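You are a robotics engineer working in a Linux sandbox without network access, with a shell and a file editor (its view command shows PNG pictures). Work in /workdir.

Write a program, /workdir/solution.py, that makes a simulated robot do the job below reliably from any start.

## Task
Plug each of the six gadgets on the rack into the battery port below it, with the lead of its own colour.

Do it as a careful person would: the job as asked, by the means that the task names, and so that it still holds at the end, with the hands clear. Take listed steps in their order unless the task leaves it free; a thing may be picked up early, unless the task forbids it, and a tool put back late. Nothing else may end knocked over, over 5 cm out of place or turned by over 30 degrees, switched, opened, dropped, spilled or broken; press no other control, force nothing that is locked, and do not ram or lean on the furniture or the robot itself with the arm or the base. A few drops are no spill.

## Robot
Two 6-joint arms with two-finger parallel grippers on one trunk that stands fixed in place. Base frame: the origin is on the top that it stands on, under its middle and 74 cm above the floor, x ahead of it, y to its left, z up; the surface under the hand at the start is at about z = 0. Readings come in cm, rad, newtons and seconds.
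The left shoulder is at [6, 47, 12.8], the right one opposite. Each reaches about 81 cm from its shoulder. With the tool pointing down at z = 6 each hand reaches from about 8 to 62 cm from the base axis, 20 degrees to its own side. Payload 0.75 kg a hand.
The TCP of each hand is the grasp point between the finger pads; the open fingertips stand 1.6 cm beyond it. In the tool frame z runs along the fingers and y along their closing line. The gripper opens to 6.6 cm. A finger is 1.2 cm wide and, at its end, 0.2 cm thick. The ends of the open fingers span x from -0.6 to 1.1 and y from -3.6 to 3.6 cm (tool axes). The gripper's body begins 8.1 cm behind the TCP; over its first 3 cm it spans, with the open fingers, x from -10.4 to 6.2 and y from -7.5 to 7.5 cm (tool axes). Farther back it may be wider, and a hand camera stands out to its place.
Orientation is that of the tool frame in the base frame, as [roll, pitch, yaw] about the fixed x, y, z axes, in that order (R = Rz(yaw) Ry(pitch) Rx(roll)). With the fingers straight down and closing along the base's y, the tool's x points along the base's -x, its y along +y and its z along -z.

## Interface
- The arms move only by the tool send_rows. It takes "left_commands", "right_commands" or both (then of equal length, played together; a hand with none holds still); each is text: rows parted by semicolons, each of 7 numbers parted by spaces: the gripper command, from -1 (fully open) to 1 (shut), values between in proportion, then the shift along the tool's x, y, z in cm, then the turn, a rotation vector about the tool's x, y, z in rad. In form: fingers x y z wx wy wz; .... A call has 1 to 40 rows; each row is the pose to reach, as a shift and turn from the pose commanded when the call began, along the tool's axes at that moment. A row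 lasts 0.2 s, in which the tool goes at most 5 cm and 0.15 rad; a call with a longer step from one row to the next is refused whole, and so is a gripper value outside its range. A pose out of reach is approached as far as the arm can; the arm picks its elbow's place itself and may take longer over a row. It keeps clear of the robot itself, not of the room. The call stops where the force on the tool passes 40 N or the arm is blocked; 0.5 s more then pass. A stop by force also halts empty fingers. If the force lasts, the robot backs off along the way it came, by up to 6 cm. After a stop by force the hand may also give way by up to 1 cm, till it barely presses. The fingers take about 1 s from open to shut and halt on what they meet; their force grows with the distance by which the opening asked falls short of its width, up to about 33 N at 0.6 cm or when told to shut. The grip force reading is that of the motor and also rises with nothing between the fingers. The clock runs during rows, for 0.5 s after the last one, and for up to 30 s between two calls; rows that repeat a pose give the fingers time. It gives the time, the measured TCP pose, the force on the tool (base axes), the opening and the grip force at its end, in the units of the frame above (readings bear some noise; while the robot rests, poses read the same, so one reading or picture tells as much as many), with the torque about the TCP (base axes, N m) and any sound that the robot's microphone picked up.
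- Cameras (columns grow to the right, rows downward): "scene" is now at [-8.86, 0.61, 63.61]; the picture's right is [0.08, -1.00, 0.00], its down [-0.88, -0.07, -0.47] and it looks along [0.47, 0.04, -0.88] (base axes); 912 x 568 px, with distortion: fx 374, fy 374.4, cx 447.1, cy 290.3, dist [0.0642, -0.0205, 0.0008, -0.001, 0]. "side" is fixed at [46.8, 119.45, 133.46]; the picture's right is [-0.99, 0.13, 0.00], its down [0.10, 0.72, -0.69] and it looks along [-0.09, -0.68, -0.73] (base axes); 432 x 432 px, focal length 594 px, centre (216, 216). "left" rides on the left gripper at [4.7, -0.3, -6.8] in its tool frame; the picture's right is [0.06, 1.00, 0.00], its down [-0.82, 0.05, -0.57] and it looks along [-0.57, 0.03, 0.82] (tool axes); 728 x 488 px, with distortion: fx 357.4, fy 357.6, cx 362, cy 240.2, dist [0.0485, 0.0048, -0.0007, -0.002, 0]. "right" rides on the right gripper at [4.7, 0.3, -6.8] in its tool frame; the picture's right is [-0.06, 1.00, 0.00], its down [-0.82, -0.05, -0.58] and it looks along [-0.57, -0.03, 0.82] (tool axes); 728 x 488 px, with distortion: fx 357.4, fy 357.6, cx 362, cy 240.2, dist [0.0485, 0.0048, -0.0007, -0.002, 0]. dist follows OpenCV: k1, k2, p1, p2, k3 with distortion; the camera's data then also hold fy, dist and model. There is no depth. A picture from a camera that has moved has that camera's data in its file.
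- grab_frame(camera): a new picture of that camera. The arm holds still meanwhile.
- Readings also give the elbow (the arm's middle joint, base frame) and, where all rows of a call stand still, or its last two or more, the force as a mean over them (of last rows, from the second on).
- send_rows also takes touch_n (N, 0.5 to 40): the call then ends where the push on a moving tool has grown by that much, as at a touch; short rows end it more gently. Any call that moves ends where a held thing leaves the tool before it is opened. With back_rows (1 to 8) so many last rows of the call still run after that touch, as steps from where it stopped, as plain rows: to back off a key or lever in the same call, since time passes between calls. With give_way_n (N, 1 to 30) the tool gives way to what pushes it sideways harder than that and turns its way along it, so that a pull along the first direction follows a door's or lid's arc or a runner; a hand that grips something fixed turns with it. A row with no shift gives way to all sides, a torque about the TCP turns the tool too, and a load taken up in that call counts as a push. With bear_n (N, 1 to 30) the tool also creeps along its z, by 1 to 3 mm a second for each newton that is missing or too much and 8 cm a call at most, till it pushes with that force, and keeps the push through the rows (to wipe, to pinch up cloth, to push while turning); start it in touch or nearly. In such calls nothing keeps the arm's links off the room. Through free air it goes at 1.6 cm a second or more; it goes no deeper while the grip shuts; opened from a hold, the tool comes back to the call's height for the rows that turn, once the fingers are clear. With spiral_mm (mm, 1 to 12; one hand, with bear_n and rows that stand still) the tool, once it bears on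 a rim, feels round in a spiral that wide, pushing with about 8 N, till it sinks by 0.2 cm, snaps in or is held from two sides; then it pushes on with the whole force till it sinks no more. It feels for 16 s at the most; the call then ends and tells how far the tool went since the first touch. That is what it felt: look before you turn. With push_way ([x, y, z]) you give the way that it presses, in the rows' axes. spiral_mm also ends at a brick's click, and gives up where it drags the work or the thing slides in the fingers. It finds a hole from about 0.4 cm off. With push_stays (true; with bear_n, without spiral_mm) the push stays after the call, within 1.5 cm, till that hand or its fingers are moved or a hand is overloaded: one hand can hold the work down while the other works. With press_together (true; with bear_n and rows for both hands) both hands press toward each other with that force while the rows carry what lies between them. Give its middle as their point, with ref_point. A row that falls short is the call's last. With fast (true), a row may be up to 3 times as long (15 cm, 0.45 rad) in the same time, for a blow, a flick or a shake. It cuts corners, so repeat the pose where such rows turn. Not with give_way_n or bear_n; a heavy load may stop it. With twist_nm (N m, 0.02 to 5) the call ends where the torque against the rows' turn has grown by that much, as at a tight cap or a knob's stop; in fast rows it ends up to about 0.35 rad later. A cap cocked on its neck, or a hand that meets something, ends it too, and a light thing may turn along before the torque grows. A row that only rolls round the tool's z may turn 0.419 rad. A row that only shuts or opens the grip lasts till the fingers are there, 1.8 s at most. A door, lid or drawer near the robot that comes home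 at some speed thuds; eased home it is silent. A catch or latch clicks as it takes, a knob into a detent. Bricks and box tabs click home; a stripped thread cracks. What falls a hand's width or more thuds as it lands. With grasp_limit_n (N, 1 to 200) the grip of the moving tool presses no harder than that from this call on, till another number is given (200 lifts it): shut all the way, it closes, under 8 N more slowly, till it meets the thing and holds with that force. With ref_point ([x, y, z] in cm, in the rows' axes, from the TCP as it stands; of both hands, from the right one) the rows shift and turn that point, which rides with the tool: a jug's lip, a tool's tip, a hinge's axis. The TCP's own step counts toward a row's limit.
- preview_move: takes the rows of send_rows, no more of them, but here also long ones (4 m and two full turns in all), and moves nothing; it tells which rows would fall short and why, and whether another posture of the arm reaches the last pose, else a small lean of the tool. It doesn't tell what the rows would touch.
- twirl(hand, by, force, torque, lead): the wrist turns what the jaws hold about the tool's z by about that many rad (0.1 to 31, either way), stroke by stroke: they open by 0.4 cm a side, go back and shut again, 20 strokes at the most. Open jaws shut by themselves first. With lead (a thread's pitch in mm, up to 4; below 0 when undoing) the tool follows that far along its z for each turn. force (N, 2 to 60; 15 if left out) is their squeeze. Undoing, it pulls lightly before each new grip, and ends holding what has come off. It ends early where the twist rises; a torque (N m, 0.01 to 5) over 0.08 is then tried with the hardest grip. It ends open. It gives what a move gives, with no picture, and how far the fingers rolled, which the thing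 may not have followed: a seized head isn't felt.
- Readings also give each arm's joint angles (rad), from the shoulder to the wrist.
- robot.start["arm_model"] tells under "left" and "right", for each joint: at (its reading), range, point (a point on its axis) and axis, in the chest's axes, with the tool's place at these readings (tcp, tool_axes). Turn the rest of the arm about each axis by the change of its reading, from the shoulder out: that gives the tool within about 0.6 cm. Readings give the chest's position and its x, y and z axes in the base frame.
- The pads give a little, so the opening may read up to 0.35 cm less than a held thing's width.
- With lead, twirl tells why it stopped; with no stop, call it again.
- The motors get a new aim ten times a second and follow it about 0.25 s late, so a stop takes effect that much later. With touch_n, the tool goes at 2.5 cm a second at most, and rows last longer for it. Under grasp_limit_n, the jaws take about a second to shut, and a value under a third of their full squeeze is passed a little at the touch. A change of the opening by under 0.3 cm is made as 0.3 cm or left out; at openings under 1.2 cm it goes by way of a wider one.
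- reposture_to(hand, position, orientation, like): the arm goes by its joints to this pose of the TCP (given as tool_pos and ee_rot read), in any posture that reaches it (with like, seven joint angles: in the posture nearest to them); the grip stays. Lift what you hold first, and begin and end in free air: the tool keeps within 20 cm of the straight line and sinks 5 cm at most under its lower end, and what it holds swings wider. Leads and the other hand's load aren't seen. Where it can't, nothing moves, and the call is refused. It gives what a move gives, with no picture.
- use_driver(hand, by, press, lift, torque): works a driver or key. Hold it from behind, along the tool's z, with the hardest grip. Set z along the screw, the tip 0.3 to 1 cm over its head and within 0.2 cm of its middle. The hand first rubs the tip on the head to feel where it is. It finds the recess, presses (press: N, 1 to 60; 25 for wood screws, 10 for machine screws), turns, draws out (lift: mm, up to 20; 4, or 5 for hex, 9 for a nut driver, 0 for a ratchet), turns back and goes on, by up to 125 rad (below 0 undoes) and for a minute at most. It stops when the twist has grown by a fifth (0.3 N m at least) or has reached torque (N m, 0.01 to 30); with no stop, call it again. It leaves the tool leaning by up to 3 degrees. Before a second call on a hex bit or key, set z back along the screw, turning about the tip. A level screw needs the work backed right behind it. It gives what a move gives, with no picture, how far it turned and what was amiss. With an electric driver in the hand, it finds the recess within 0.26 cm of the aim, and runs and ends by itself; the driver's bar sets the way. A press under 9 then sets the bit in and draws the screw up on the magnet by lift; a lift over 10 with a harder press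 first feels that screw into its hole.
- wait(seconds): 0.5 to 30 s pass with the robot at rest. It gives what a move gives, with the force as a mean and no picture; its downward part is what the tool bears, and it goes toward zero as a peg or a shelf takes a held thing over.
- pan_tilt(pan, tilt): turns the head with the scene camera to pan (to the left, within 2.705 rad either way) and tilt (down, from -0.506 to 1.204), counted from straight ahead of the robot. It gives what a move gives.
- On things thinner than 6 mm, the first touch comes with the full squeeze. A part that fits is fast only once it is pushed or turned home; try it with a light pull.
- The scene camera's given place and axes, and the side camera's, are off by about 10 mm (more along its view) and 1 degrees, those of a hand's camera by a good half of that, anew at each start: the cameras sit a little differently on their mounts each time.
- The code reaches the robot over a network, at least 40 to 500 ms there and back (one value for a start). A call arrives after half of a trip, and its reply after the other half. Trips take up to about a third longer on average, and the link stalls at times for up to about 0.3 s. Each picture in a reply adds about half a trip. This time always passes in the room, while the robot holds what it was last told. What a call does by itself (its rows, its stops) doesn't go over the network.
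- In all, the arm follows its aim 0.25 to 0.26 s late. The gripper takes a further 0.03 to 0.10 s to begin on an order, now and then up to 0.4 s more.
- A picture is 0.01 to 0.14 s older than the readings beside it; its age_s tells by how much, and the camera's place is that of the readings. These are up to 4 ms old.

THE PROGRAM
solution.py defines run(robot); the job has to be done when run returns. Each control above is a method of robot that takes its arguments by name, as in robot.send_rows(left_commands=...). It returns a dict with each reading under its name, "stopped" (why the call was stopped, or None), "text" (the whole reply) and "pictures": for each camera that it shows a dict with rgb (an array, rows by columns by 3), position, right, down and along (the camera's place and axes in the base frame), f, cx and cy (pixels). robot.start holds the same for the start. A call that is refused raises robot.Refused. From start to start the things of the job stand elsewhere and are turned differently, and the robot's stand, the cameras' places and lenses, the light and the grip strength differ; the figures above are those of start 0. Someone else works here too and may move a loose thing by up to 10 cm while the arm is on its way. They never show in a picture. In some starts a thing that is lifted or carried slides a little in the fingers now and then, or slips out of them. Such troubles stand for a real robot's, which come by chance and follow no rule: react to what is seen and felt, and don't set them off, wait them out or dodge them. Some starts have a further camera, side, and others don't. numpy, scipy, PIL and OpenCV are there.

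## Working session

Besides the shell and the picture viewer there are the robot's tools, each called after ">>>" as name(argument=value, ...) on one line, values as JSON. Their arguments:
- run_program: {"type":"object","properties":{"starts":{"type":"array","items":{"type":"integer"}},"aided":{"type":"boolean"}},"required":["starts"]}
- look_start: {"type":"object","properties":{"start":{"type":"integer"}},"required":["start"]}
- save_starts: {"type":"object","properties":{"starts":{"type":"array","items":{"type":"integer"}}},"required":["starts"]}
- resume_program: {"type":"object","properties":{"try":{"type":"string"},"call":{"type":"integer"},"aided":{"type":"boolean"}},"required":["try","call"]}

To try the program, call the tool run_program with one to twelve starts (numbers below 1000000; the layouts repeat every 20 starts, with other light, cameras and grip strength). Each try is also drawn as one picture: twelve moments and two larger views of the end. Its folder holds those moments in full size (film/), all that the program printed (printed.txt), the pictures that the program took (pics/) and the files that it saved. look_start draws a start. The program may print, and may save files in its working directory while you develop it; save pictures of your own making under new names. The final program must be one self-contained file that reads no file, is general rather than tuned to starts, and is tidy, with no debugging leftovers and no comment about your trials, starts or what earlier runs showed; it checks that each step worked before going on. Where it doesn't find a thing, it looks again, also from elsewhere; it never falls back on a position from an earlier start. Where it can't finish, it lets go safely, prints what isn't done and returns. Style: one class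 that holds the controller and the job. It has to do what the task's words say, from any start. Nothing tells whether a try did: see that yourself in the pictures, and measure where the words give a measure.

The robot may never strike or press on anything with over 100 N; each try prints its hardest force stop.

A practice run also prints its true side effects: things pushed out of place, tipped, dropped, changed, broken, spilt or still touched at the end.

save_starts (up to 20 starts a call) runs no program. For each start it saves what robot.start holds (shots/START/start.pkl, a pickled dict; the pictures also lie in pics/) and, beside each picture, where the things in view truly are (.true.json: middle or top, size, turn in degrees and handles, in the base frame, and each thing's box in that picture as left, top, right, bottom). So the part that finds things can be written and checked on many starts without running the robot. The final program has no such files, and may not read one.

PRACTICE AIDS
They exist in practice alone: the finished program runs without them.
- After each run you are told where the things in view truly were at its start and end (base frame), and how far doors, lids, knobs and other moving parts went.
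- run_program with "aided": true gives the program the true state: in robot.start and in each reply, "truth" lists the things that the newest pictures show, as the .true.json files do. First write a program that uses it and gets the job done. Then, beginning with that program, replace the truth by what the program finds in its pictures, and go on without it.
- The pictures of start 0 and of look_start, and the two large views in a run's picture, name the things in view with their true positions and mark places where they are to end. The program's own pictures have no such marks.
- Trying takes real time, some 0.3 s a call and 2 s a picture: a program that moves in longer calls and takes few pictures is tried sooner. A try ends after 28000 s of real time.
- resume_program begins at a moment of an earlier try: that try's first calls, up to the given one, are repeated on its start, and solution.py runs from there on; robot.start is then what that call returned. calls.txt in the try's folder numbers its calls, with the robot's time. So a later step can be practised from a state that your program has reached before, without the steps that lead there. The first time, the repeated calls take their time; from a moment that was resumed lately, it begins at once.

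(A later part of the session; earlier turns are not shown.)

```bash
cd /workdir && cat src/b_rack.py && cat dev/hooks.py dev/full.py dev/build.py
```

```text
# ------------------------------------------------------------------------------------------ rack and fingertips

def port_of(colour, kind):
    return (BATTERY_PORTS if kind == 'wide' else GADGET_PORTS)[colour]


def face_grid(half_width, half_height):
    """Offsets from a point of the rack's front to the cells of an upright picture around it."""
    y, z = np.meshgrid(*(-np.arange(-half, half + 1) * FACE_CELL for half in (half_width, half_height)))
    return np.stack([0 * y, y, z], -1)


def make_marks():
    """The ports and numerals on the rack's front, each with a picture of how it looks."""
    def port(kind):
        half = np.array(PORT_SIZES[kind]) / 2
        offsets = np.abs(face_grid(*np.round((half + 0.27) / FACE_CELL))[..., 1:])
        outside = norm(offsets, axis=-1) - half[0] if kind == 'round' else np.max(offsets - half, -1)
        return np.clip(outside / FACE_CELL + 0.5, 0, 1).astype(np.float32)

    marks = []
    for colour, strokes in zip(HUES, NUMERALS):
        numeral = cv2.polylines(np.ones((111, 123), np.float32), [np.array(strokes) * (1, -1) + (61, 55)], False, 0, 16)
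        marks += [SimpleNamespace(at=GADGET_PORTS[colour], look=port(GADGET_PLUGS[colour]), colour=colour),
                  SimpleNamespace(at=BATTERY_PORTS[colour], look=port('wide'), colour=None),
                  SimpleNamespace(at=BATTERY_PORTS[colour] + (0, 0, NUMERAL_RISE), colour=None,
                                  look=cv2.resize(numeral, (41, 37), interpolation=cv2.INTER_AREA))]
    return marks


MARKS = make_marks()


def contrast_weights(colour):
    """Weights of red, green and blue that set a colour off from what is darker or greyer."""
    red_green, green_blue = HUES[colour]
    rgb = np.exp(np.float32([red_green + green_blue, green_blue, 0]))
    return rgb / rgb.mean() - np.float32(0.85)


def match_mark(view, mark, span):
    """The point, within span of a mark and in its plane, at which it shows best, and how well it matches there."""
    pixels = project(view, mark.at + np.diag((0, FACE_CELL, FACE_CELL)))
    far = span > 3
    if not inside(view, pixels[0], 5) or far and mark.colour in (None, 'white'):
        return mark.at, 0
    blur = 1 / np.maximum(norm(pixels[1:] - pixels[0], axis=1), 0.05)
    look = cv2.GaussianBlur(mark.look, (0, 0), blur[0], sigmaY=blur[1], borderType=cv2.BORDER_REPLICATE)
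    k = int(span / FACE_CELL)
    face = sample(view.rgb, project(view, mark.at + face_grid(look.shape[1] // 2 + k, look.shape[0] // 2 + k)))
    match = cv2.matchTemplate(face @ contrast_weights(mark.colour or 'white'), look, cv2.TM_CCOEFF_NORMED)
    if far:
        around = sample(colour_map(view, mark.colour), project(view, mark.at + face_grid(k, k)))
        match *= cv2.blur(around, (70, 30)) > 0.5
    i, j = np.unravel_index(match.argmax(), match.shape)
    if not (0 < i < 2 * k and 0 < j < 2 * k):
        return mark.at, 0
    shift = (0, j - k + peak_offset(*match[i, j - 1:j + 2]), i - k + peak_offset(*match[i - 1:i + 2, j]))
    return mark.at - np.array(shift) * FACE_CELL, match[i, j]


def sight_rack(view, spans, spread=(1.5, 1.5, 1.5, 0.07, 0.07, 0.07), least=0.75):
    """Corrects the view's pose by the rack's marks. Gives the marks that agree and their pixels."""
    def misfit(x):
        return (project(view, points, start @ pose(x[:3], x[3:])) - pixels) / 0.5

    start, x = view.pose, np.zeros(6)
    for span in spans:
        found = [(mark.at, *match_mark(view, mark, span)) for mark in MARKS]
        found = [(point, project(view, seen)) for point, seen, match in found if match > least]
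        if not found:
            return np.zeros((0, 3)), np.zeros((0, 2))
        points, pixels = (np.array(part) for part in zip(*found))
        x = solve(misfit, x, spread, (100, 30, 10, 4, 2, 2))
        view.pose = start @ pose(x[:3], x[3:])
    agree = norm(misfit(x), axis=1) < 4
    return points[agree], pixels[agree]


def sight_port(view, port):
    """Where a port shows from close by; where the picture is not plain, its place on the rack."""
    eye = view.pose[:3, 3]
    seen, match = match_mark(view, min(MARKS, key=lambda mark: norm(mark.at - port)), 0.6)
    if match < 0.7:
        return port
    height = np.clip(seen[2], port[2] - 0.1, port[2] + 0.05)
    return eye + (seen - eye) * (height - eye[2]) / (seen[2] - eye[2])


def search_table(score, start, stages):
    """The pose on the table, near the start (x, y, yaw), with the best score.

    The score is told how to place points at all poses of a stage, which is a count and a size of steps.
    """
    def place(points):
        x, y, z = np.transpose(points)
        cos, sin = np.cos(tries[:, 2:]), np.sin(tries[:, 2:])
        return np.stack([tries[:, :1] + cos * x - sin * y, tries[:, 1:2] + sin * x + cos * y, z + 0 * cos], -1)

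    for counts, steps in stages:
        tries = start + np.array(list(product(*(range(-n, n + 1) for n in counts)))) * steps
        start = tries[np.argmax(score(place))]
    return pose((*start[:2], 0), (0, 0, start[2]))


def spot_rack(view):
    """Rough pose of the rack in the base frame, from the row of coloured gadgets."""
    def score(place):
        return sum(sample(share, project(view, place(rows[:, :3]), view.given)) @ rows[:, 3] for rows, share in probes)

    probes = []
    for colour, (x, y, z) in GADGET_PORTS.items():
        if colour != 'white':
            half, top = 1.6 if colour == 'orange' else 2.8, 2 * z - 7.5
            rows = [(x + deep, y + off, top, 1) for deep in (0.3, 2.8, 5.3) for off in (-half, 0, half)]
            rows += [(x, y + off, 7.9, 1) for off in (-half, half)]
            rows += [(x, y + off, 6.7, -0.5) for off in (-half, 0, half)]
            rows += [(x + 1.3, y + off, top, -0.5) for off in (-half - 1.3, half + 1.3)]
            probes.append((np.array(rows), cv2.GaussianBlur(colour_map(view, colour), (0, 0), 1.5)))
    return search_table(score, (33, 0, 0), (((12, 16, 6), (1.5, 1.5, 0.06)), ((5, 5, 4), (0.3, 0.3, 0.015))))


def rack_shift(first, later):
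    """How the rack has moved between two pictures from the same place, in its frame at the first."""
    def score(place):
        return np.sum(1 / (1 + np.sum((sample(now, project(first, place(points))) - looks) ** 2, -1) / 0.08), 1)

    section = (0, 1.8), (0, 5), (1.5, LEDGE_HEIGHT), (3.7, 8), (5.5, 8.8), (10, 8.8), (15, 8.8)
    points = np.array([(x, y, z) for x, z in section for y in np.arange(-21, 21, 0.7)])
    shift = np.eye(4)
    for counts, step in (((9, 9, 6), 1.2), ((4, 4, 4), 0.4), ((4, 4, 4), 0.1)):
        then, now = (np.log(cv2.GaussianBlur(view.rgb, (0, 0), 1 + 2 * step) + 30) for view in (first, later))
        looks = sample(then, project(first, points[None]))
        shift = search_table(score, twist(shift)[[0, 1, 5]], [(counts, (step, step, step / 20))])
    return shift


def table_colour(view):
    """How the bare table before the rack looks to this camera."""
    pixels = project(view, np.stack(np.meshgrid(np.arange(-16, -2, 0.5), np.arange(-20, 20, 0.5), 0), -1)[:, :, 0])
    rgb = sample(cv2.blur(view.rgb, (5, 5)), pixels)[inside(view, pixels)]
    hues = chroma(rgb[(rgb[:, 1] > 60) & (rgb[:, 0] < 240)])
    hues = hues[norm(hues - WOOD, axis=1) < 0.25]
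    return np.median(hues, 0) if len(hues) > 20 else WOOD


def spot_fingertips(views, mount):
    """Pixels of the two open fingertips, which alone stay sharp in the mean of several pictures."""
    def fine(image):
        return image - cv2.GaussianBlur(image, (0, 0), 5)

    mean = np.log(np.mean([view.rgb.max(2) for view in views], 0) + 10)
    half, span, found = 40, 75, []
    for mirror in ((1, -1, 1), (1, 1, 1)):
        tip = project(views[0], FINGERTIP * mirror, mount)
        outline = (project(views[0], FINGER_OUTLINE * mirror, mount) - tip + half + 0.5) * 4 - 0.5
        look = cv2.fillPoly(np.ones((8 * half + 4,) * 2, np.float32), [np.round(outline).astype(np.int32)], 0)
        look = cv2.GaussianBlur(cv2.resize(look, None, fx=0.25, fy=0.25, interpolation=cv2.INTER_AREA), (0, 0), 1)
        patch = cv2.getRectSubPix(mean, (2 * (half + span) + 1,) * 2, tuple(np.round(tip)))
        match = cv2.matchTemplate(fine(patch), fine(look), cv2.TM_CCOEFF_NORMED)
        i, j = np.add(np.unravel_index(match[1:-1, 1:-1].argmax(), (2 * span - 1,) * 2), 1)
        if match[i, j] < 0.35:
            raise RuntimeError('a fingertip does not show in its camera')
        found.append(np.round(tip) - span + (j + peak_offset(*match[i, j - 1:j + 2]),
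                                             i + peak_offset(*match[i - 1:i + 2, j])))
    return np.array(found)
import pickle, time, traceback
np.set_printoptions(precision=2, suppress=True, linewidth=200)
LOG = []
_print = print
def print(*a):
    LOG.append(dict(t='print', text=' '.join(map(str, a)))); _print(round(J.reply['time_s']), ' '.join(map(str, a))[:130])
_fit_plug = fit_plug
def fit_plug(v, colour, kind, start, spread, *a, **k):
    r = _fit_plug(v, colour, kind, start, spread, *a, **k)
    LOG.append(dict(t='fit', views=[(v.idx, v.pose, v.wood)], colour=colour, size=BODIES[kind], start=start, spread=spread, pose=r[0], share=r[1], by=[f.name for f in traceback.extract_stack()[:-1] if f.name[0] != '<'][-1]))
    return r
class Logged(LeadPlugger):
    n = 0
    truth = {}
    def grab(self, camera):
        r = self.robot.grab_frame(camera=camera); v = make_view(r['pictures'][camera]); self.n += 1; v.idx = self.n
        self.truth = {t['name']: t for t in r.get('truth', [])}
        LOG.append(dict(t='pic', idx=self.n, cam=camera, pic={k: x for k, x in r['pictures'][camera].items() if k != 'rgb'}, truth=self.truth, time=self.reply['time_s'],
                        tools={a.name: self.tool(a) for a in self.arms}, q={a.name: a.q for a in self.arms}, width={a.name: a.width for a in self.arms}))
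        return v
    def send(self, arm, aims, **o):
        q0, a0 = arm.q, arm.aim
        try: return super().send(arm, aims, **o)
        finally:
            LOG.append(dict(t='send', arm=arm.name, q0=q0, q=arm.q, aim0=a0, aims=aims[-4:], known=arm.aim_known, tool=self.tool(arm), o=o, held=arm.held and arm.held.pose,
                            by=[f.name for f in traceback.extract_stack() if f.name not in ('send', 'move', 'press', 'set_fingers')][-1],
                            reply={k: x for k, x in self.reply.items() if k not in ('pictures', 'truth')}))
    def move(self, arm, *goals, **o):
        r = super().move(arm, *goals, **o)
        LOG[-1]['goal'] = goals[-1]
        return r
    def press(self, arm, goal, force=(0, 0, 0)):
        try: return super().press(arm, goal, force)
        finally: LOG[-1]['force'] = force[0]; LOG[-1]['goal'] = goal
    def set_on(self, arm, port):
        LOG.append(dict(t='port', port=port)); return super().set_on(arm, port)
    def overview(self, *a):
        v = super().overview(*a); LOG.append(dict(t='over', idx=v.idx, pose=v.pose, rack=self.rack, wood=v.wood)); return v
    def connect(self, colour, kind):
        LOG.append(dict(t='step', colour=colour, kind=kind, time=self.reply['time_s'])); return super().connect(colour, kind)
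    def survey(self, arm):
        super().survey(arm)
        e = self.calibrate(arm)
        LOG.append(dict(t='cal', arm=arm.name, rack=arm.rack, offsets=arm.offsets, mount=arm.mount, chain=arm.chain, wood=arm.wood, scene=self.rack, tips=arm.fingertips, given_mount=arm.given_mount,
                        rms=e.std() * 1.5, errors=arm.errors, sightings=[(v.idx, v.q, p, u) for v, p, u in arm.sightings]))
    def save(self):
        pickle.dump(LOG, open('log.pkl', 'wb'))
def run(robot):
    global J
    J = Logged(robot)
    try: J.run()
    finally: J.save()
import sys,os
def source(*extra):
    d='/workdir/src/'
    s=open(d+'a_geo.py').read().replace('#CONSTANTS\n',open(d+'consts.py').read())
    for f in ('b_see.py','b_rack.py','c_job.py'):
        if os.path.exists(d+f): s+=open(d+f).read()
    for f in extra: s+='\n\n'+open(f).read()
    return s
if __name__=='__main__':
    open('/workdir/solution.py','w').write(source(*sys.argv[1:])); compile(source(*sys.argv[1:]),'solution.py','exec')
```

```bash
cd /workdir && sed -n 195,262p src/c_job.py; cat dev/steps.py dev/snaps.py dev/tries.py dev/calls.py dev/rl.py dev/lib.py dev/ed.py
```

```text
            self.note(self.robot.pan_tilt(pan=pan, tilt=tilt))
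            view = self.grab('scene')
            rough = spot_rack(view)
            view.pose = inv(rough) @ view.given
            view.wood = table_colour(view)
            points, pixels = sight_rack(view, (1.5, 0.6, 0.3), (1, 1, 1.5, 0.02, 0.02, 0.02), 0.7)
            if len(points) >= 4:
                break
        else:
            raise RuntimeError('the rack does not show in the head camera')
        x = solve(lambda x: (project(view, points, inv(placed(x)) @ camera(x)) - pixels) / 0.4, np.zeros(9),
                  (9, 9, 1, 0.7, 0.7, 2, 0.012, 0.012, 0.012))
        self.rack = placed(x)
        view.pose = inv(self.rack) @ camera(x)
        self.head = SimpleNamespace(view=view, shift=np.eye(4))

    def overview(self):
        """A picture from the head. If the rack has moved, its frame goes along."""
        view, first = self.grab('scene'), self.head.view
        step = inv(self.head.shift) @ rack_shift(first, view)
        if norm(step[:2, 3]) + abs(heading(step)) * RACK_HALF_WIDTH > 0.45:
            self.head.shift, self.rack = self.head.shift @ step, self.rack @ step
            for arm in self.arms:
                arm.rack = arm.rack @ step
        view.pose, view.wood = inv(self.head.shift) @ first.pose, first.wood
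        return view

    def look(self, arm):
        """A picture from a hand."""
        view = self.grab(arm.name)
        if arm.mount is None:
            arm.mount = arm.given_mount = inv(arm.read) @ view.given
        view.q = arm.q
        view.pose, view.wood = self.tool(arm) @ arm.mount, arm.wood
        return view

    def survey(self, arm):
        """Looks at the rack from several places, to learn where it stands and how the arm's readings err."""
        arm.rack, arm.errors, arm.sightings, arm.fingertips = self.rack, np.zeros(15), [], None
        arm.opening = FULL_OPENING
        middle, views = carry(inv(self.rack), (self.rack[0, 3], 0, 0))[1] * arm.side, []
        stations = ((-12, max(9, middle + 14), 13, -0.2, 0.5, 0), (-8, 21, 8, -0.45, 0.25, -0.15),
                    (-5, 13, 13, 0.15, 0.2, 0.2), (-5, (13 + middle) / 2, 6, 0.3, 0.2, 0),
                    (-4, middle - 2, 11, -0.1, 0.35, -0.25), (-4, middle + 1, 5, 0, 0.2, 0),
                    (-9, 9, 11, -0.5, 0.45, 0.1), (-4, 16, 5, 0, 0.2, 0))
        for x, y, z, yaw, tilt, roll in stations:
            goal = moved(hand_pose((x, y * arm.side, z), yaw * arm.side, tilt), turn=(roll * arm.side, 0, 0))
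            if self.joints(arm, goal) is None:
                continue
            self.move(arm, goal)
            views.append(self.look(arm))
            points, pixels = sight_rack(views[-1], (2, 1, 0.4) if arm.sightings else (5, 2, 1, 0.4))
            if len(points) >= (3 if arm.sightings else 5):
                arm.sightings.append((views[-1], points, pixels))
                self.calibrate(arm)
        if len(arm.sightings) < 4:
            raise RuntimeError(f'the rack does not show in the {arm.name} camera')
        arm.wood = np.median([table_colour(view) for view, _, _ in arm.sightings], 0)
        for _ in range(2):
            arm.fingertips = spot_fingertips(views, arm.mount)
            self.calibrate(arm)

    def calibrate(self, arm):
        """Fits the rack's pose, the joints' offsets and the camera's mount to what the hand has seen."""
        def misfit(x):
            arm.rack = moved(self.rack, x[:3], (0, 0, x[3]))
            arm.offsets = np.r_[0, x[4:9]]
            arm.mount = moved(arm.given_mount, x[9:12], x[12:])
from rl import *
f=lambda a,n=2:' '.join(f'{x:.{n}f}' for x in a)
def steps(R):
    S=[]
    for l in R.L:
        if l['t']=='step': S.append(dict(l,L=[]))
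        elif S: S[-1]['L'].append(l)
    return S
def tipof(l,s): return carry(l['tool']@l['held'],(1.4+TIP_LENGTHS[s['kind']],0,0))-(BATTERY_PORTS if s['kind']=='wide' else GADGET_PORTS)[s['colour']]
if __name__=='__main__':
  for d in sorted(glob.glob('/workdir/runs/'+sys.argv[1])):
    R=Run(d); print(R.name,[(l['arm'][0],round(float(l['rms']),2)) for l in R.L if l['t']=='cal'])
    for s in steps(R):
        o=f"{s['time']:.0f} {s['colour'][:3]} {s['kind'][0]}"
        for l in s['L']:
            if l['t']=='fit' and l['by']=='pick':
                p=twist(l['pose']); o+=f" pick {p[0]:.1f} {p[1]-BATTERY_PORTS[s['colour']][1]*(s['kind']!='wide'):.1f} z{p[2]:.2f} a{p[5]:.2f} s{l['share']:.2f}"
            if l['t']=='fit' and l['by']=='check_held': o+=f" h{l['share']:.1f}"
            if l['t']=='send' and l['reply'].get('heard'): o+=f" | {l['arm'][0]} {l['reply']['heard']} {l.get('force')} "+(f(tipof(l,s)) if l['held'] is not None else '')
            if l['t']=='print': o+=' !'+l['text'][-25:]
        print(o)
from steps import *
for d in sorted(glob.glob('/workdir/runs/'+sys.argv[1])):
    R=Run(d); o=R.name
    for s in steps(R):
        P=[l for l in s['L'] if l['t']=='send' and l.get('force')]
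        n=sum(l['force']==3 for l in P)
        sn=[l for l in s['L'] if l['t']=='send' and 'snap' in l['reply'].get('heard','')]
        o+=f" {s['colour'][0]}{s['kind'][0]}:"+(str(sn[0].get('force')) if sn else '-')+(f'x{n}' if n>1 else '')+'H'*any(l['force']<0 for l in P)
    print(o); last=None
    for l in R.L:
        if l['t']=='over' and (last is None or np.abs(last-l['rack']).max()>.01): last=l['rack']; print('    rack',R.P[l['idx']]['time'],f(twist(last)[[0,1,5]]),end='')
    print()
from steps import *
for d in sorted(glob.glob('/workdir/runs/'+sys.argv[1])):
    R=Run(d)
    for s in steps(R):
        P=[l for l in s['L'] if l['t']=='send' and l['by'] in('insert','push_home')]
        st=[i for i,l in enumerate(P) if l.get('force')==3]
        if len(st)>1 or len(sys.argv)>2:
            for i in st:
                o=f"{R.name} {s['colour']} {s['kind']} {P[i]['arm'][0]}: "+f(tipof(P[i-1],s))
                for l in P[i:]:
                    if not l.get('force'): break
                    o+=f" |{l['force']}: "+f(tipof(l,s) if l['force']<10 else tipof(l,s)[:1])+l['reply'].get('heard','')
                print(o)
from rl import *
R=Run(sys.argv[1]); t0,t1=float(sys.argv[2]),float(sys.argv[3]); t=0
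f=lambda a,n=2:' '.join(f'{x:.{n}f}' for x in a)
for l in R.L:
    t=l.get('time',l.get('reply',{}).get('time_s',t))
    if l['t']=='step': st=l
    if not t0<=t<=t1: continue
    if l['t']=='pic': print('   pic',l['idx'],l['cam'])
    if l['t']=='step': print('STEP',l['colour'],l['kind'])
    if l['t']=='print': print('PRINT',l['text'][:300])
    if l['t']=='over': print('   rack',f(twist(l['rack'])[[0,1,5]],3))
    if l['t']=='fit': print('   fit',l['by'],l['size'][1:],f(twist(l['pose'])),'share %.2f'%l['share'])
    if l['t']=='send':
        r=l['reply'];h=l['arm']; p=l['tool'][:3,3]
        if l['by'] in('insert','push_home'): p=carry(l['tool']@l['held'],(1.4+TIP_LENGTHS[st['kind']],0,0))-(BATTERY_PORTS if st['kind']=='wide' else GADGET_PORTS)[st['colour']]
        print(r['time_s'],h[0],l['by'],l.get('force',''),f(p),'| err '+f(gap(l['goal'],l['tool'])[:3]) if 'goal' in l and 'force' not in l else '','| F',f(r[h+'_contact_force'],0),'w',r[h+'_width'],l['q'] if len(sys.argv)>4 else '',r.get('heard',''),(r['stopped'] or '')[:70])
from lib import *
import os
KIND={v:k for k,v in BODIES.items()}
class Run:
    def __init__(s,d):
        s.d=d=d if '/' in d else glob.glob(f'/workdir/runs/{d}')[0]; s.name=os.path.basename(d).replace('start','')
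        s.L=pickle.load(open(d+'/log.pkl','rb')); s.P={l['idx']:l for l in s.L if l['t']=='pic'}
        s.files=sorted([f for f in glob.glob(d+'/pics/*.png')+glob.glob(d+'/pics/*.jpg') if not os.path.basename(f).startswith('000')],key=lambda f:int(os.path.basename(f).split('_')[0]))
        s.cal={l['arm']:l for l in s.L if l['t']=='cal'}; s.fits=[l for l in s.L if l['t']=='fit']
    def view(s,idx,T=None,wood=None):
        f=f'{s.d}/v{idx:03d}.jpg'
        if not os.path.exists(f): f=s.files[idx-1]; assert s.P[idx]['cam'] in f
        v=make_view(dict(s.P[idx]['pic'],rgb=cv2.imread(f)[:,:,::-1])); v.idx=idx; c=s.P[idx]['cam']
        if c in s.cal: v.pose=s.P[idx]['tools'][c]@s.cal[c]['mount']; v.wood=s.cal[c]['wood']
        if T is not None: v.pose=T; v.wood=wood
        return v
def fitcrop(v,colour,size,T,text,half=75,zoom=2):
    o=plug_outline(size,carry(inv(T),v.pose[:3,3]),colour=='white'); off,pl=plug_edges(v,colour,T,o,.12)
    return label(crop(v,project(v,T[:3,3]),half,[(project(v,carry(T,o[0]+o[1]*off[:,None]))[pl>.2],(255,0,255)),(project(v,carry(T,o[0])),(255,255,0))],zoom),text)
import sys,pickle,time,json,glob; sys.path.insert(0,'/workdir/dev')
from build import source
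from mont import mont
open('/tmp/sol_lib.py','w').write(source())
exec(compile(source(),'/tmp/sol_lib.py','exec'))
np.set_printoptions(precision=2,suppress=True,linewidth=200)
def crop(view,centre,half,pts=(),zoom=4,flip=True,gain=1):
    c=np.round(centre).astype(int)
    im=cv2.warpAffine(np.clip(view.rgb[:,:,::-1]*gain,0,255).astype(np.uint8),np.array([[zoom,0,(half-c[0])*zoom],[0,zoom,(half-c[1])*zoom]],float),(int(2*half*zoom),)*2,flags=cv2.INTER_CUBIC)
    for P,col in pts:
        for p in np.reshape(P,(-1,2)): cv2.circle(im,tuple(np.round((p-c+half)*zoom).astype(int)),1,col,-1)
    return im[::-1,::-1].copy() if flip else im
def label(im,t,sc=.5):
    cv2.putText(im,t,(3,15),0,sc,(0,255,255),1); return im
def sub(f,a,b):
    f='/workdir/src/'+f if '/' not in f else f
    s=open(f).read(); assert s.count(a)==1,(f,a[:60],s.count(a)); open(f,'w').write(s.replace(a,b))
def between(f,a,b,new):
    f='/workdir/src/'+f if '/' not in f else f
    s=open(f).read(); assert s.count(a)==1,(a,s.count(a)); i=s.index(a); k=s.index(b,i+1) if b else len(s); open(f,'w').write(s[:i]+new+s[k:])
```

>>> run_program(starts=[26,31,37,39,21,2], aided=true)

```text
start 26: the program ran to its end; ended at 858 s after 473 calls; force stops 0; side effects: none; picture: runs/014_start26/film.png
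truly, at the start (base frame, cm): orange lead middle [25.8, 39.7, 0.9]; orange wide plug middle [39.6, 39.4, 1.2], turned -96.0 degrees; orange round plug middle [31.8, 37.4, 1.2], turned -96.0 degrees; red lead middle [27.6, -26.4, 0.9]; red wide plug middle [41.4, -25.9, 1.2], turned -92.0 degrees; red narrow plug middle [33.5, -28.4, 1.2], turned -92.0 degrees; blue lead middle [27.1, 51.9, 0.9]; blue wide plug middle [40.8, 51.5, 1.2], turned -96.0 degrees; blue narrow plug middle [32.9, 49.5, 1.2], turned -96.0 degrees; white lead middle [27.4, -32.5, 0.9]; white wide plug middle [41.1, -32.0, 1.2], turned -92.0 degrees; white narrow plug middle [33.3, -34.5, 1.2], turned -92.0 degrees; green lead middle [26.5, 45.8, 0.9]; green wide plug middle [40.2, 45.5, 1.2], turned -96.0 degrees; green narrow plug middle [32.2, 43.5, 1.2], turned -96.0 degrees; yellow lead middle [27.9, -20.4, 0.9]
truly, at the end (base frame, cm): orange lead middle [18.3, 24.0, 4.5]; orange wide plug middle [24.8, 27.0, 3.0], turned -90.0 degrees; orange round plug middle [28.7, 27.1, 8.9], turned -89.0 degrees; red lead middle [18.3, 17.7, 3.8]; red wide plug middle [24.9, 20.7, 3.0], turned -93.0 degrees; red narrow plug middle [28.7, 20.6, 7.9], turned -87.0 degrees; blue lead middle [10.9, 14.1, 0.7]; blue wide plug middle [25.0, 13.0, 3.0], turned -90.0 degrees; blue narrow plug middle [14.5, 8.7, 0.6], turned -108.0 degrees; white lead middle [10.8, 7.0, 0.7]; white wide plug middle [25.1, 5.7, 3.0], turned -91.0 degrees; white narrow plug middle [13.3, 0.8, 0.6], turned -113.0 degrees; green lead middle [18.9, -4.0, 2.9]; green wide plug middle [25.4, -1.5, 3.0], turned -92.0 degrees; green narrow plug middle [28.8, -1.6, 7.9], turned -87.0 degrees; yellow lead middle [19.2, -12.3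, 4.2]
511 white narrow plug: it is not to be seen
525 white narrow plug: left hand out of reach, approached as far as the arm can
537 white narrow plug: left hand out of reach, approached as far as the arm can
666 blue wide plug: it found no way there; nothing moved
690 blue wide plug: it is not to be seen
704 blue wide plug: it is not to be seen
858 Not plugged in: blue wide plug, blue narrow plug, white narrow plug

start 31: the program ran to its end; ended at 903 s after 510 calls; force stops 0; side effects: none; picture: runs/014_start31/film.png
truly, at the start (base frame, cm): orange lead middle [26.1, 24.1, 0.9]; orange wide plug middle [39.9, 24.0, 1.2], turned -95.0 degrees; orange round plug middle [32.1, 21.9, 1.2], turned -95.0 degrees; red lead middle [29.8, -41.0, 0.9]; red wide plug middle [43.5, -39.7, 1.2], turned -89.0 degrees; red narrow plug middle [35.8, -42.7, 1.2], turned -89.0 degrees; blue lead middle [27.1, 36.3, 0.9]; blue wide plug middle [40.9, 36.2, 1.2], turned -95.0 degrees; blue narrow plug middle [33.0, 34.0, 1.2], turned -95.0 degrees; white lead middle [29.9, -47.1, 0.9]; white wide plug middle [43.6, -45.8, 1.2], turned -89.0 degrees; white narrow plug middle [35.9, -48.8, 1.2], turned -89.0 degrees; green lead middle [26.6, 30.3, 0.9]; green wide plug middle [40.4, 30.1, 1.2], turned -95.0 degrees; green narrow plug middle [32.5, 28.0, 1.2], turned -95.0 degrees; yellow lead middle [29.7, -35.0, 0.9]
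truly, at the end (base frame, cm): orange lead middle [18.1, 10.3, 4.3]; orange wide plug middle [24.9, 12.8, 3.0], turned -96.0 degrees; orange round plug middle [28.7, 12.3, 8.8], turned -95.0 degrees; red lead middle [17.6, 3.7, 3.6]; red wide plug middle [24.4, 6.4, 3.0], turned -97.0 degrees; red narrow plug middle [28.0, 5.9, 7.9], turned -91.0 degrees; blue lead middle [17.2, -3.7, 3.3]; blue wide plug middle [23.8, -1.2, 3.0], turned -96.0 degrees; blue narrow plug middle [27.4, -1.6, 7.9], turned -93.0 degrees; white lead middle [16.3, -10.8, 4.2]; white wide plug middle [23.1, -8.5, 3.0], turned -96.0 degrees; white narrow plug middle [26.8, -8.9, 8.1], turned -94.0 degrees; green lead middle [16.1, -18.4, 3.0]; green wide plug middle [22.5, -15.7, 3.0], turned -97.0 degrees; green narrow plug middle [26.2, -16.3, 7.9], turned -91.0 degrees; yellow lead middle [15.1, -25.4, 4.1]
903 All six gadgets are plugged in.

start 37: the program ran to its end; ended at 918 s after 505 calls; force stops 1, the hardest at 40 N; side effects: none; picture: runs/014_start37/film.png
truly, at the start (base frame, cm): orange lead middle [33.6, 23.1, 0.9]; orange wide plug middle [47.4, 23.0, 1.2], turned -95.0 degrees; orange round plug middle [39.6, 20.8, 1.2], turned -95.0 degrees; red lead middle [34.0, -41.0, 0.9]; red wide plug middle [47.7, -39.6, 1.2], turned -89.0 degrees; red narrow plug middle [40.0, -42.6, 1.2], turned -89.0 degrees; blue lead middle [34.7, 35.3, 0.9]; blue wide plug middle [48.4, 35.1, 1.2], turned -95.0 degrees; blue narrow plug middle [40.5, 33.0, 1.2], turned -95.0 degrees; white lead middle [34.1, -47.1, 0.9]; white wide plug middle [47.8, -45.7, 1.2], turned -89.0 degrees; white narrow plug middle [40.1, -48.7, 1.2], turned -89.0 degrees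; green lead middle [34.2, 29.2, 0.9]; green wide plug middle [47.9, 29.1, 1.2], turned -95.0 degrees; green narrow plug middle [40.0, 26.9, 1.2], turned -95.0 degrees; yellow lead middle [33.8, -35.0, 0.9]
truly, at the end (base frame, cm): orange lead middle [25.2, 5.9, 4.2]; orange wide plug middle [31.5, 9.4, 3.0], turned -86.0 degrees; orange round plug middle [35.3, 9.7, 8.8], turned -84.0 degrees; red lead middle [25.7, -0.4, 3.7]; red wide plug middle [32.1, 3.0, 3.0], turned -86.0 degrees; red narrow plug middle [35.8, 3.3, 7.9], turned -83.0 degrees; blue lead middle [26.4, -7.8, 3.8]; blue wide plug middle [32.8, -4.6, 3.0], turned -86.0 degrees; blue narrow plug middle [36.5, -4.3, 7.9], turned -82.0 degrees; white lead middle [19.6, -10.0, 0.6]; white wide plug middle [33.2, -11.7, 2.9], turned -91.0 degrees; white narrow plug middle [23.8, -14.7, 0.6], turned -106.0 degrees; green lead middle [27.9, -22.5, 3.5]; green wide plug middle [34.1, -19.0, 3.0], turned -89.0 degrees; green narrow plug middle [37.8, -19.0, 7.9], turned -79.0 degrees; yellow lead middle [28.5, -29.7, 4.2]
455 white wide plug: stopped in row 2 (right hand): the force on the tool passed its limit at 40 N (the readings are from after the st
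482 white wide plug: stopped in row 9 (left hand): the arm was blocked (arm near the robot's body); the commanded pose is now the meas
496 white wide plug: left hand out of reach, approached as far as the arm can
674 red wide plug: it is not to be seen
918 Not plugged in: white wide plug, white narrow plug

start 39: the program ran to its end; ended at 902 s after 514 calls; force stops 0; side effects: none; picture: runs/014_start39/film.png
truly, at the start (base frame, cm): orange lead middle [34.6, 23.7, 0.9]; orange wide plug middle [48.4, 24.9, 1.2], turned -89.0 degrees; orange round plug middle [40.8, 22.0, 1.2], turned -89.0 degrees; red lead middle [35.5, -41.4, 0.9]; red wide plug middle [49.3, -40.6, 1.2], turned -91.0 degrees; red narrow plug middle [41.5, -43.3, 1.2], turned -91.0 degrees; blue lead middle [34.5, 35.9, 0.9]; blue wide plug middle [48.2, 37.1, 1.2], turned -89.0 degrees; blue narrow plug middle [40.5, 34.2, 1.2], turned -89.0 degrees; white lead middle [35.4, -47.5, 0.9]; white wide plug middle [49.1, -46.7, 1.2], turned -91.0 degrees; white narrow plug middle [41.4, -49.4, 1.2], turned -91.0 degrees; green lead middle [34.6, 29.8, 0.9]; green wide plug middle [48.3, 31.0, 1.2], turned -89.0 degrees; green narrow plug middle [40.6, 28.1, 1.2], turned -89.0 degrees; yellow lead middle [35.7, -35.3, 0.9]
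truly, at the end (base frame, cm): orange lead middle [23.8, 8.5, 4.3]; orange wide plug middle [30.2, 11.8, 3.0], turned -88.0 degrees; orange round plug middle [34.1, 11.9, 8.8], turned -87.0 degrees; red lead middle [24.0, 2.2, 3.8]; red wide plug middle [30.6, 5.4, 3.0], turned -88.0 degrees; red narrow plug middle [34.3, 5.5, 7.9], turned -85.0 degrees; blue lead middle [24.4, -5.2, 3.7]; blue wide plug middle [31.0, -2.1, 3.0], turned -89.0 degrees; blue narrow plug middle [34.7, -2.1, 7.9], turned -84.0 degrees; white lead middle [24.9, -12.8, 3.9]; white wide plug middle [31.3, -9.4, 3.0], turned -89.0 degrees; white narrow plug middle [35.0, -9.5, 8.1], turned -83.0 degrees; green lead middle [25.2, -19.7, 3.6]; green wide plug middle [31.7, -16.7, 3.0], turned -91.0 degrees; green narrow plug middle [35.4, -16.9, 7.9], turned -82.0 degrees; yellow lead middle [25.6, -27.2, 4.1]
902 All six gadgets are plugged in.

start 21: the program ran to its end; ended at 811 s after 468 calls; force stops 0; side effects: none; picture: runs/014_start21/film.png
truly, at the start (base frame, cm): orange lead middle [25.0, 34.4, 0.9]; orange wide plug middle [38.7, 33.4, 1.2], turned -99.0 degrees; orange round plug middle [30.8, 31.8, 1.2], turned -99.0 degrees; red lead middle [25.8, -32.0, 0.9]; red wide plug middle [39.5, -30.3, 1.2], turned -87.0 degrees; red narrow plug middle [31.9, -33.4, 1.2], turned -87.0 degrees; blue lead middle [26.8, 46.5, 0.9]; blue wide plug middle [40.6, 45.5, 1.2], turned -99.0 degrees; blue narrow plug middle [32.5, 43.9, 1.2], turned -99.0 degrees; white lead middle [26.1, -38.0, 0.9]; white wide plug middle [39.8, -36.4, 1.2], turned -87.0 degrees; white narrow plug middle [32.2, -39.5, 1.2], turned -87.0 degrees; green lead middle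 [25.9, 40.5, 0.9]; green wide plug middle [39.6, 39.4, 1.2], turned -99.0 degrees; green narrow plug middle [31.6, 37.8, 1.2], turned -99.0 degrees; yellow lead middle [25.5, -25.9, 0.9]
truly, at the end (base frame, cm): orange lead middle [23.3, 18.4, 4.4]; orange wide plug middle [29.9, 21.3, 3.0], turned -91.0 degrees; orange round plug middle [33.8, 21.3, 8.8], turned -91.0 degrees; red lead middle [23.2, 12.1, 3.6]; red wide plug middle [29.9, 14.9, 3.0], turned -93.0 degrees; red narrow plug middle [33.6, 14.8, 7.9], turned -86.0 degrees; blue lead middle [23.3, 4.4, 3.9]; blue wide plug middle [29.9, 7.3, 3.0], turned -93.0 degrees; blue narrow plug middle [33.6, 7.2, 7.9], turned -89.0 degrees; white lead middle [23.4, -3.0, 4.1]; white wide plug middle [29.8, 0.1, 3.0], turned -95.0 degrees; white narrow plug middle [33.6, -0.3, 8.1], turned -88.0 degrees; green lead middle [23.5, -10.0, 3.2]; green wide plug middle [29.9, -7.3, 3.0], turned -94.0 degrees; green narrow plug middle [33.6, -7.6, 7.9], turned -86.0 degrees; yellow lead middle [23.3, -17.4, 4.1]
811 All six gadgets are plugged in.

start 2: the program ran to its end; ended at 1290 s after 683 calls; force stops 0; side effects: charge red lead is still touched; picture: runs/014_start2/film.png
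truly, at the start (base frame, cm): orange lead middle [33.8, 17.7, 0.9]; orange wide plug middle [47.4, 19.7, 1.2], turned -86.0 degrees; orange round plug middle [40.1, 16.4, 1.2], turned -86.0 degrees; red lead middle [31.2, -46.0, 0.9]; red wide plug middle [45.0, -45.8, 1.2], turned -94.0 degrees; red narrow plug middle [37.1, -48.1, 1.2], turned -94.0 degrees; blue lead middle [33.0, 29.9, 0.9]; blue wide plug middle [46.6, 31.8, 1.2], turned -86.0 degrees; blue narrow plug middle [39.1, 28.5, 1.2], turned -86.0 degrees; white lead middle [30.8, -52.0, 0.9]; white wide plug middle [44.6, -51.9, 1.2], turned -94.0 degrees; white narrow plug middle [36.7, -54.2, 1.2], turned -94.0 degrees; green lead middle [33.4, 23.8, 0.9]; green wide plug middle [47.0, 25.8, 1.2], turned -86.0 degrees; green narrow plug middle [39.5, 22.5, 1.2], turned -86.0 degrees; yellow lead middle [31.7, -39.9, 0.9]
truly, at the end (base frame, cm): orange lead middle [33.8, 17.7, 0.9]; orange wide plug middle [47.4, 19.7, 1.2], turned -86.0 degrees; orange round plug middle [40.1, 16.4, 1.2], turned -86.0 degrees; red lead middle [10.4, -1.5, 0.3]; red wide plug middle [15.6, -9.1, 0.7], turned -160.0 degrees; red narrow plug middle [13.5, -10.4, 0.6], turned -125.0 degrees; blue lead middle [14.9, -14.8, 0.4]; blue wide plug middle [25.7, -8.8, 0.8], turned -76.0 degrees; blue narrow plug middle [21.8, -12.4, 0.6], turned -53.0 degrees; white lead middle [27.9, -18.9, 3.9]; white wide plug middle [34.1, -15.3, 3.0], turned -89.0 degrees; white narrow plug middle [37.8, -15.3, 8.1], turned -82.0 degrees; green lead middle [28.2, -25.8, 3.5]; green wide plug middle [34.5, -22.5, 3.0], turned -91.0 degrees; green narrow plug middle [38.3, -22.6, 7.9], turned -81.0 degrees; yellow lead middle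 [28.8, -33.2, 4.1]
682 blue wide plug: it does not go in
830 blue wide plug: it does not go in
985 blue wide plug: it does not go in
1278 red wide plug: it does not go in
1286 red wide plug: left hand out of reach, approached as far as the arm can
1287 red wide plug: left hand out of reach, approached as far as the arm can
1288 orange wide plug: left hand out of reach, approached as far as the arm can
1288 orange wide plug: left hand out of reach, approached as far as the arm can
1290 orange wide plug: left hand out of reach, approached as far as the arm can
1290 Cannot go on: left hand out of reach, approached as far as the arm can
1290 Not plugged in: orange wide plug, orange round plug, red wide plug, red narrow plug, blue wide plug, blue narrow plug
```

```bash
cd /workdir && python3 dev/snaps.py '014*' && python3 dev/steps.py '014_start26' && python3 dev/calls.py '014_start26' 490 545
```

```text
014_2 yw:18H yr:15H gw:Nonex3H gn:21H ww:18 wn:12 bw:-x5 bw:-x5 bw:-x5 rw:-x5 rw:- rw:- ow:- ow:- ow:-
    rack 56.8 35.81 -11.78 0.06    rack 538.9 36.10 -11.66 0.05    rack 690.2 36.01 -11.86 0.06
014_21 rw:15 yw:12H yr:12H gw:18H gn:12x3 ww:15 wn:12 bw:15 bn:12 rn:15 ow:21H or:12H
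    rack 53.8 31.33 2.06 0.01
014_26 rw:15 yw:15H yr:21H gw:21H gn:12 ww:12 wn:- wn:- wn:- bw:Nonex2H bw:- bw:- rn:12 ow:15H or:18H
    rack 53.4 28.87 7.54 0.04    rack 307.8 27.96 7.71 0.03    rack 341.4 28.97 7.55 0.04    rack 680.0 28.55 7.93 0.03
014_31 yw:18H yr:12H gw:Nonex5H gn:12 ww:18 wn:12 bw:18 bn:18 rw:24H rn:8 ow:15H or:12H
    rack 54.4 26.15 -6.59 -0.08    rack 219.5 27.00 -6.06 -0.13    rack 253.3 26.35 -6.71 -0.07    rack 392.4 25.74 -6.75 -0.09    rack 671.0 26.30 -6.10 -0.14    rack 704.5 25.75 -6.65 -0.10
014_37 yw:18H yr:21H gw:18H gn:15x3 ww:-H ww:- ww:- bw:15 bn:15 rw:- rw:15x2 rn:12 ow:15H or:15H
    rack 54.3 37.89 -7.15 0.04    rack 470.7 36.35 -8.52 0.08    rack 665.3 32.87 -11.28 0.24    rack 679.6 36.35 -8.52 0.08
014_39 yw:18x3H yr:18H gw:18H gn:12x3 ww:24H wn:12 bw:15 bn:15x3 rw:15 rn:12 ow:15H or:15H
    rack 52.5 32.32 -5.42 0.06
014_26 [('l', 0.58), ('r', 0.9)]
53 red w pick 13.1 -34.7 z1.07 a-0.08 s0.97 h1.0 pick -6.1 0.2 z0.56 a-0.23 s0.93 h0.9 h0.9 | l snap 15 0.75 0.06 -0.04
151 yel w pick 13.6 -28.6 z1.11 a-0.07 s0.97 h1.0 h1.0 | r snap 15 0.89 -0.02 -0.00
218 yel r pick -12.4 -3.9 z0.69 a-0.32 s0.96 h1.0 h1.0 | r snap 21 1.14 -0.06 -0.16
269 gre w pick 14.3 36.6 z1.10 a-0.13 s0.98 h0.9 pick -3.4 -10.2 z0.51 a-0.71 s0.98 h0.9 h1.0 | r snap 21 0.83 -0.03 0.11
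385 gre n pick -12.7 -1.5 z0.46 a-0.43 s0.95 h0.9 h0.9 | r snap 12 0.76 -0.03 0.07
419 whi w pick 12.6 -40.7 z0.99 a-0.08 s0.98 h0.9 pick -6.2 -2.9 z0.53 a-0.22 s0.94 h0.7 h0.8 | l snap 12 0.68 0.05 -0.05
508 whi n !lug: it is not to be seen
512 whi n !hed as far as the arm can
525 whi n !hed as far as the arm can
537 blu w pick 15.0 42.7 z1.11 a-0.14 s0.99 h0.9 h1.0 | r snap None  h0.9 ! way there; nothing moved
672 blu w !lug: it is not to be seen
691 blu w !lug: it is not to be seen
705 red n pick -13.6 -4.9 z0.58 a-0.48 s0.97 h1.0 h1.0 | l snap 12 0.63 0.10 -0.15
736 ora w pick 13.3 30.4 z1.23 a-0.13 s0.93 h0.9 h0.9 | l snap 15 0.67 0.09 -0.04
804 ora r pick -12.0 -2.7 z0.54 a-0.18 s0.97 h0.9 h0.9 | l snap 18 1.05 0.10 -0.05 !w plug, white narrow plug
490.4 l lay_lead  -4.48 -2.95 4.26 | err 0.07 0.06 0.02 | F -1 7 1 w 1.6   
   pic 65 scene
   rack 28.967 7.545 0.036
   pic 66 left
   fit check_held (1.7, 1.2) -4.51 -2.95 3.07 -0.00 0.05 0.00 share 0.80
492.4 l set_on  -3.41 -3.03 4.04 | err 0.01 -0.05 -0.08 | F -1 1 2 w 1.6   
493.4 l set_on  -2.95 -3.01 4.11 | err -0.03 -0.03 -0.01 | F -2 7 0 w 1.6   
494.4 l set_on  -2.49 -2.97 4.14 | err 0.09 -0.00 0.03 | F -2 6 1 w 1.6   
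495.3 l set_on  -2.41 -3.03 4.11 | err -0.14 -0.06 0.01 | F -3 7 0 w 1.6   
497.7 l push_home 3 0.09 -0.03 -0.08  | F -5 4 -0 w 1.6   
500.2 l push_home 8 0.26 0.02 -0.08  | F -10 -0 -0 w 1.6   
502.8 l push_home 12 0.68 0.05 -0.05  | F -13 4 -7 w 1.6  snap 
504.8 l push_home 0 0.67 0.01 -0.06  | F 2 -1 0 w 1.6   
506.3 l let_go  -1.66 -2.97 4.11  | F 2 -6 -0 w 2.78   
508.3 l let_go  -5.00 -2.87 15.47 | err 0.10 0.06 -0.03 | F 0 -1 -5 w 2.78   
STEP white narrow
   pic 67 scene
   rack 28.967 7.545 0.036
510.8 l hover  -14.27 -6.14 12.64 | err -0.08 -0.14 -0.01 | F 1 -1 3 w 6.59   
   pic 68 left
   fit hover (1.4, 1.2) -2.30 -1.92 0.63 0.00 0.00 -3.03 share 0.20
   fit hover (1.4, 1.2) -8.11 -1.38 0.61 -0.00 0.00 2.78 share 0.31
   fit hover (1.4, 1.2) -18.56 -5.65 0.60 0.00 -0.00 2.65 share 0.27
   fit hover (1.4, 1.2) -17.33 2.28 0.60 0.00 0.00 -0.50 share 0.28
PRINT white narrow plug: it is not to be seen
512.2 l let_go  -13.79 -5.97 15.71 | err -0.15 0.16 -0.25 | F -1 -2 -4 w 6.59   
STEP white narrow
515.6 l park  4.60 39.77 24.05 | err 0.02 0.21 -0.04 | F -4 -1 -4 w 6.59   
   pic 69 scene
   rack 28.967 7.545 0.036
521.3 l hover  -15.40 -7.12 12.79 | err -0.11 0.08 0.14 | F 1 -1 3 w 6.59   
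   pic 70 left
   fit hover (1.4, 1.2) -2.77 -1.65 0.62 0.00 -0.00 3.09 share 0.33
   fit hover (1.4, 1.2) -8.24 -1.34 0.60 -0.00 0.00 2.77 share 0.26
   fit hover (1.4, 1.2) -12.10 -1.53 0.60 0.00 -0.00 2.83 share 0.28
   fit hover (1.4, 1.2) -19.53 -3.67 0.60 -0.01 -0.00 2.51 share 0.36
525.0 l hover  -15.66 35.21 15.14  | F 2 -1 2 w 6.59   
PRINT white narrow plug: left hand out of reach, approached as far as the arm can
STEP white narrow
527.2 l park  4.16 39.77 23.61 | err -0.42 0.22 -0.48 | F -4 -0 -3 w 6.59   
   pic 71 scene
   rack 28.967 7.545 0.036
533.5 l hover  -15.32 -7.21 12.78 | err -0.03 -0.01 0.13 | F 0 -1 4 w 6.59   
   pic 72 left
   fit hover (1.4, 1.2) -3.60 -1.80 0.60 0.00 0.00 2.97 share 0.00
   fit hover (1.4, 1.2) -7.97 -1.42 0.57 0.00 0.01 2.84 share 0.41
   fit hover (1.4, 1.2) -19.52 -3.68 0.60 -0.01 -0.00 2.51 share 0.35
   fit hover (1.4, 1.2) -20.48 2.31 0.60 -0.00 0.00 2.94 share 0.20
537.3 l hover  -15.60 35.22 14.86  | F 1 -2 2 w 6.59   
PRINT white narrow plug: left hand out of reach, approached as far as the arm can
STEP blue wide
539.5 l park  4.53 39.75 24.22 | err -0.05 0.20 0.13 | F -3 -1 -4 w 6.59   
   pic 73 scene
   rack 28.967 7.545 0.036
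543.5 l hover  14.77 43.32 12.55 | err 0.26 0.12 -0.10 | F 1 0 4 w 6.59   
   pic 74 left
   fit hover (1.7, 1.2) 15.02 42.70 1.13 -0.03 -0.00 -0.14 share 0.96
   fit hover (1.4, 1.2) 14.86 42.61 1.53 -0.04 -0.01 -0.18 share 0.62
   fit hover (1.7, 1.2) 11.97 43.75 1.20 -0.00 -0.00 2.89 share 0.19
   fit hover (1.4, 1.2) 11.94 43.61 1.19 -0.00 -0.00 2.89 share 0.25
```

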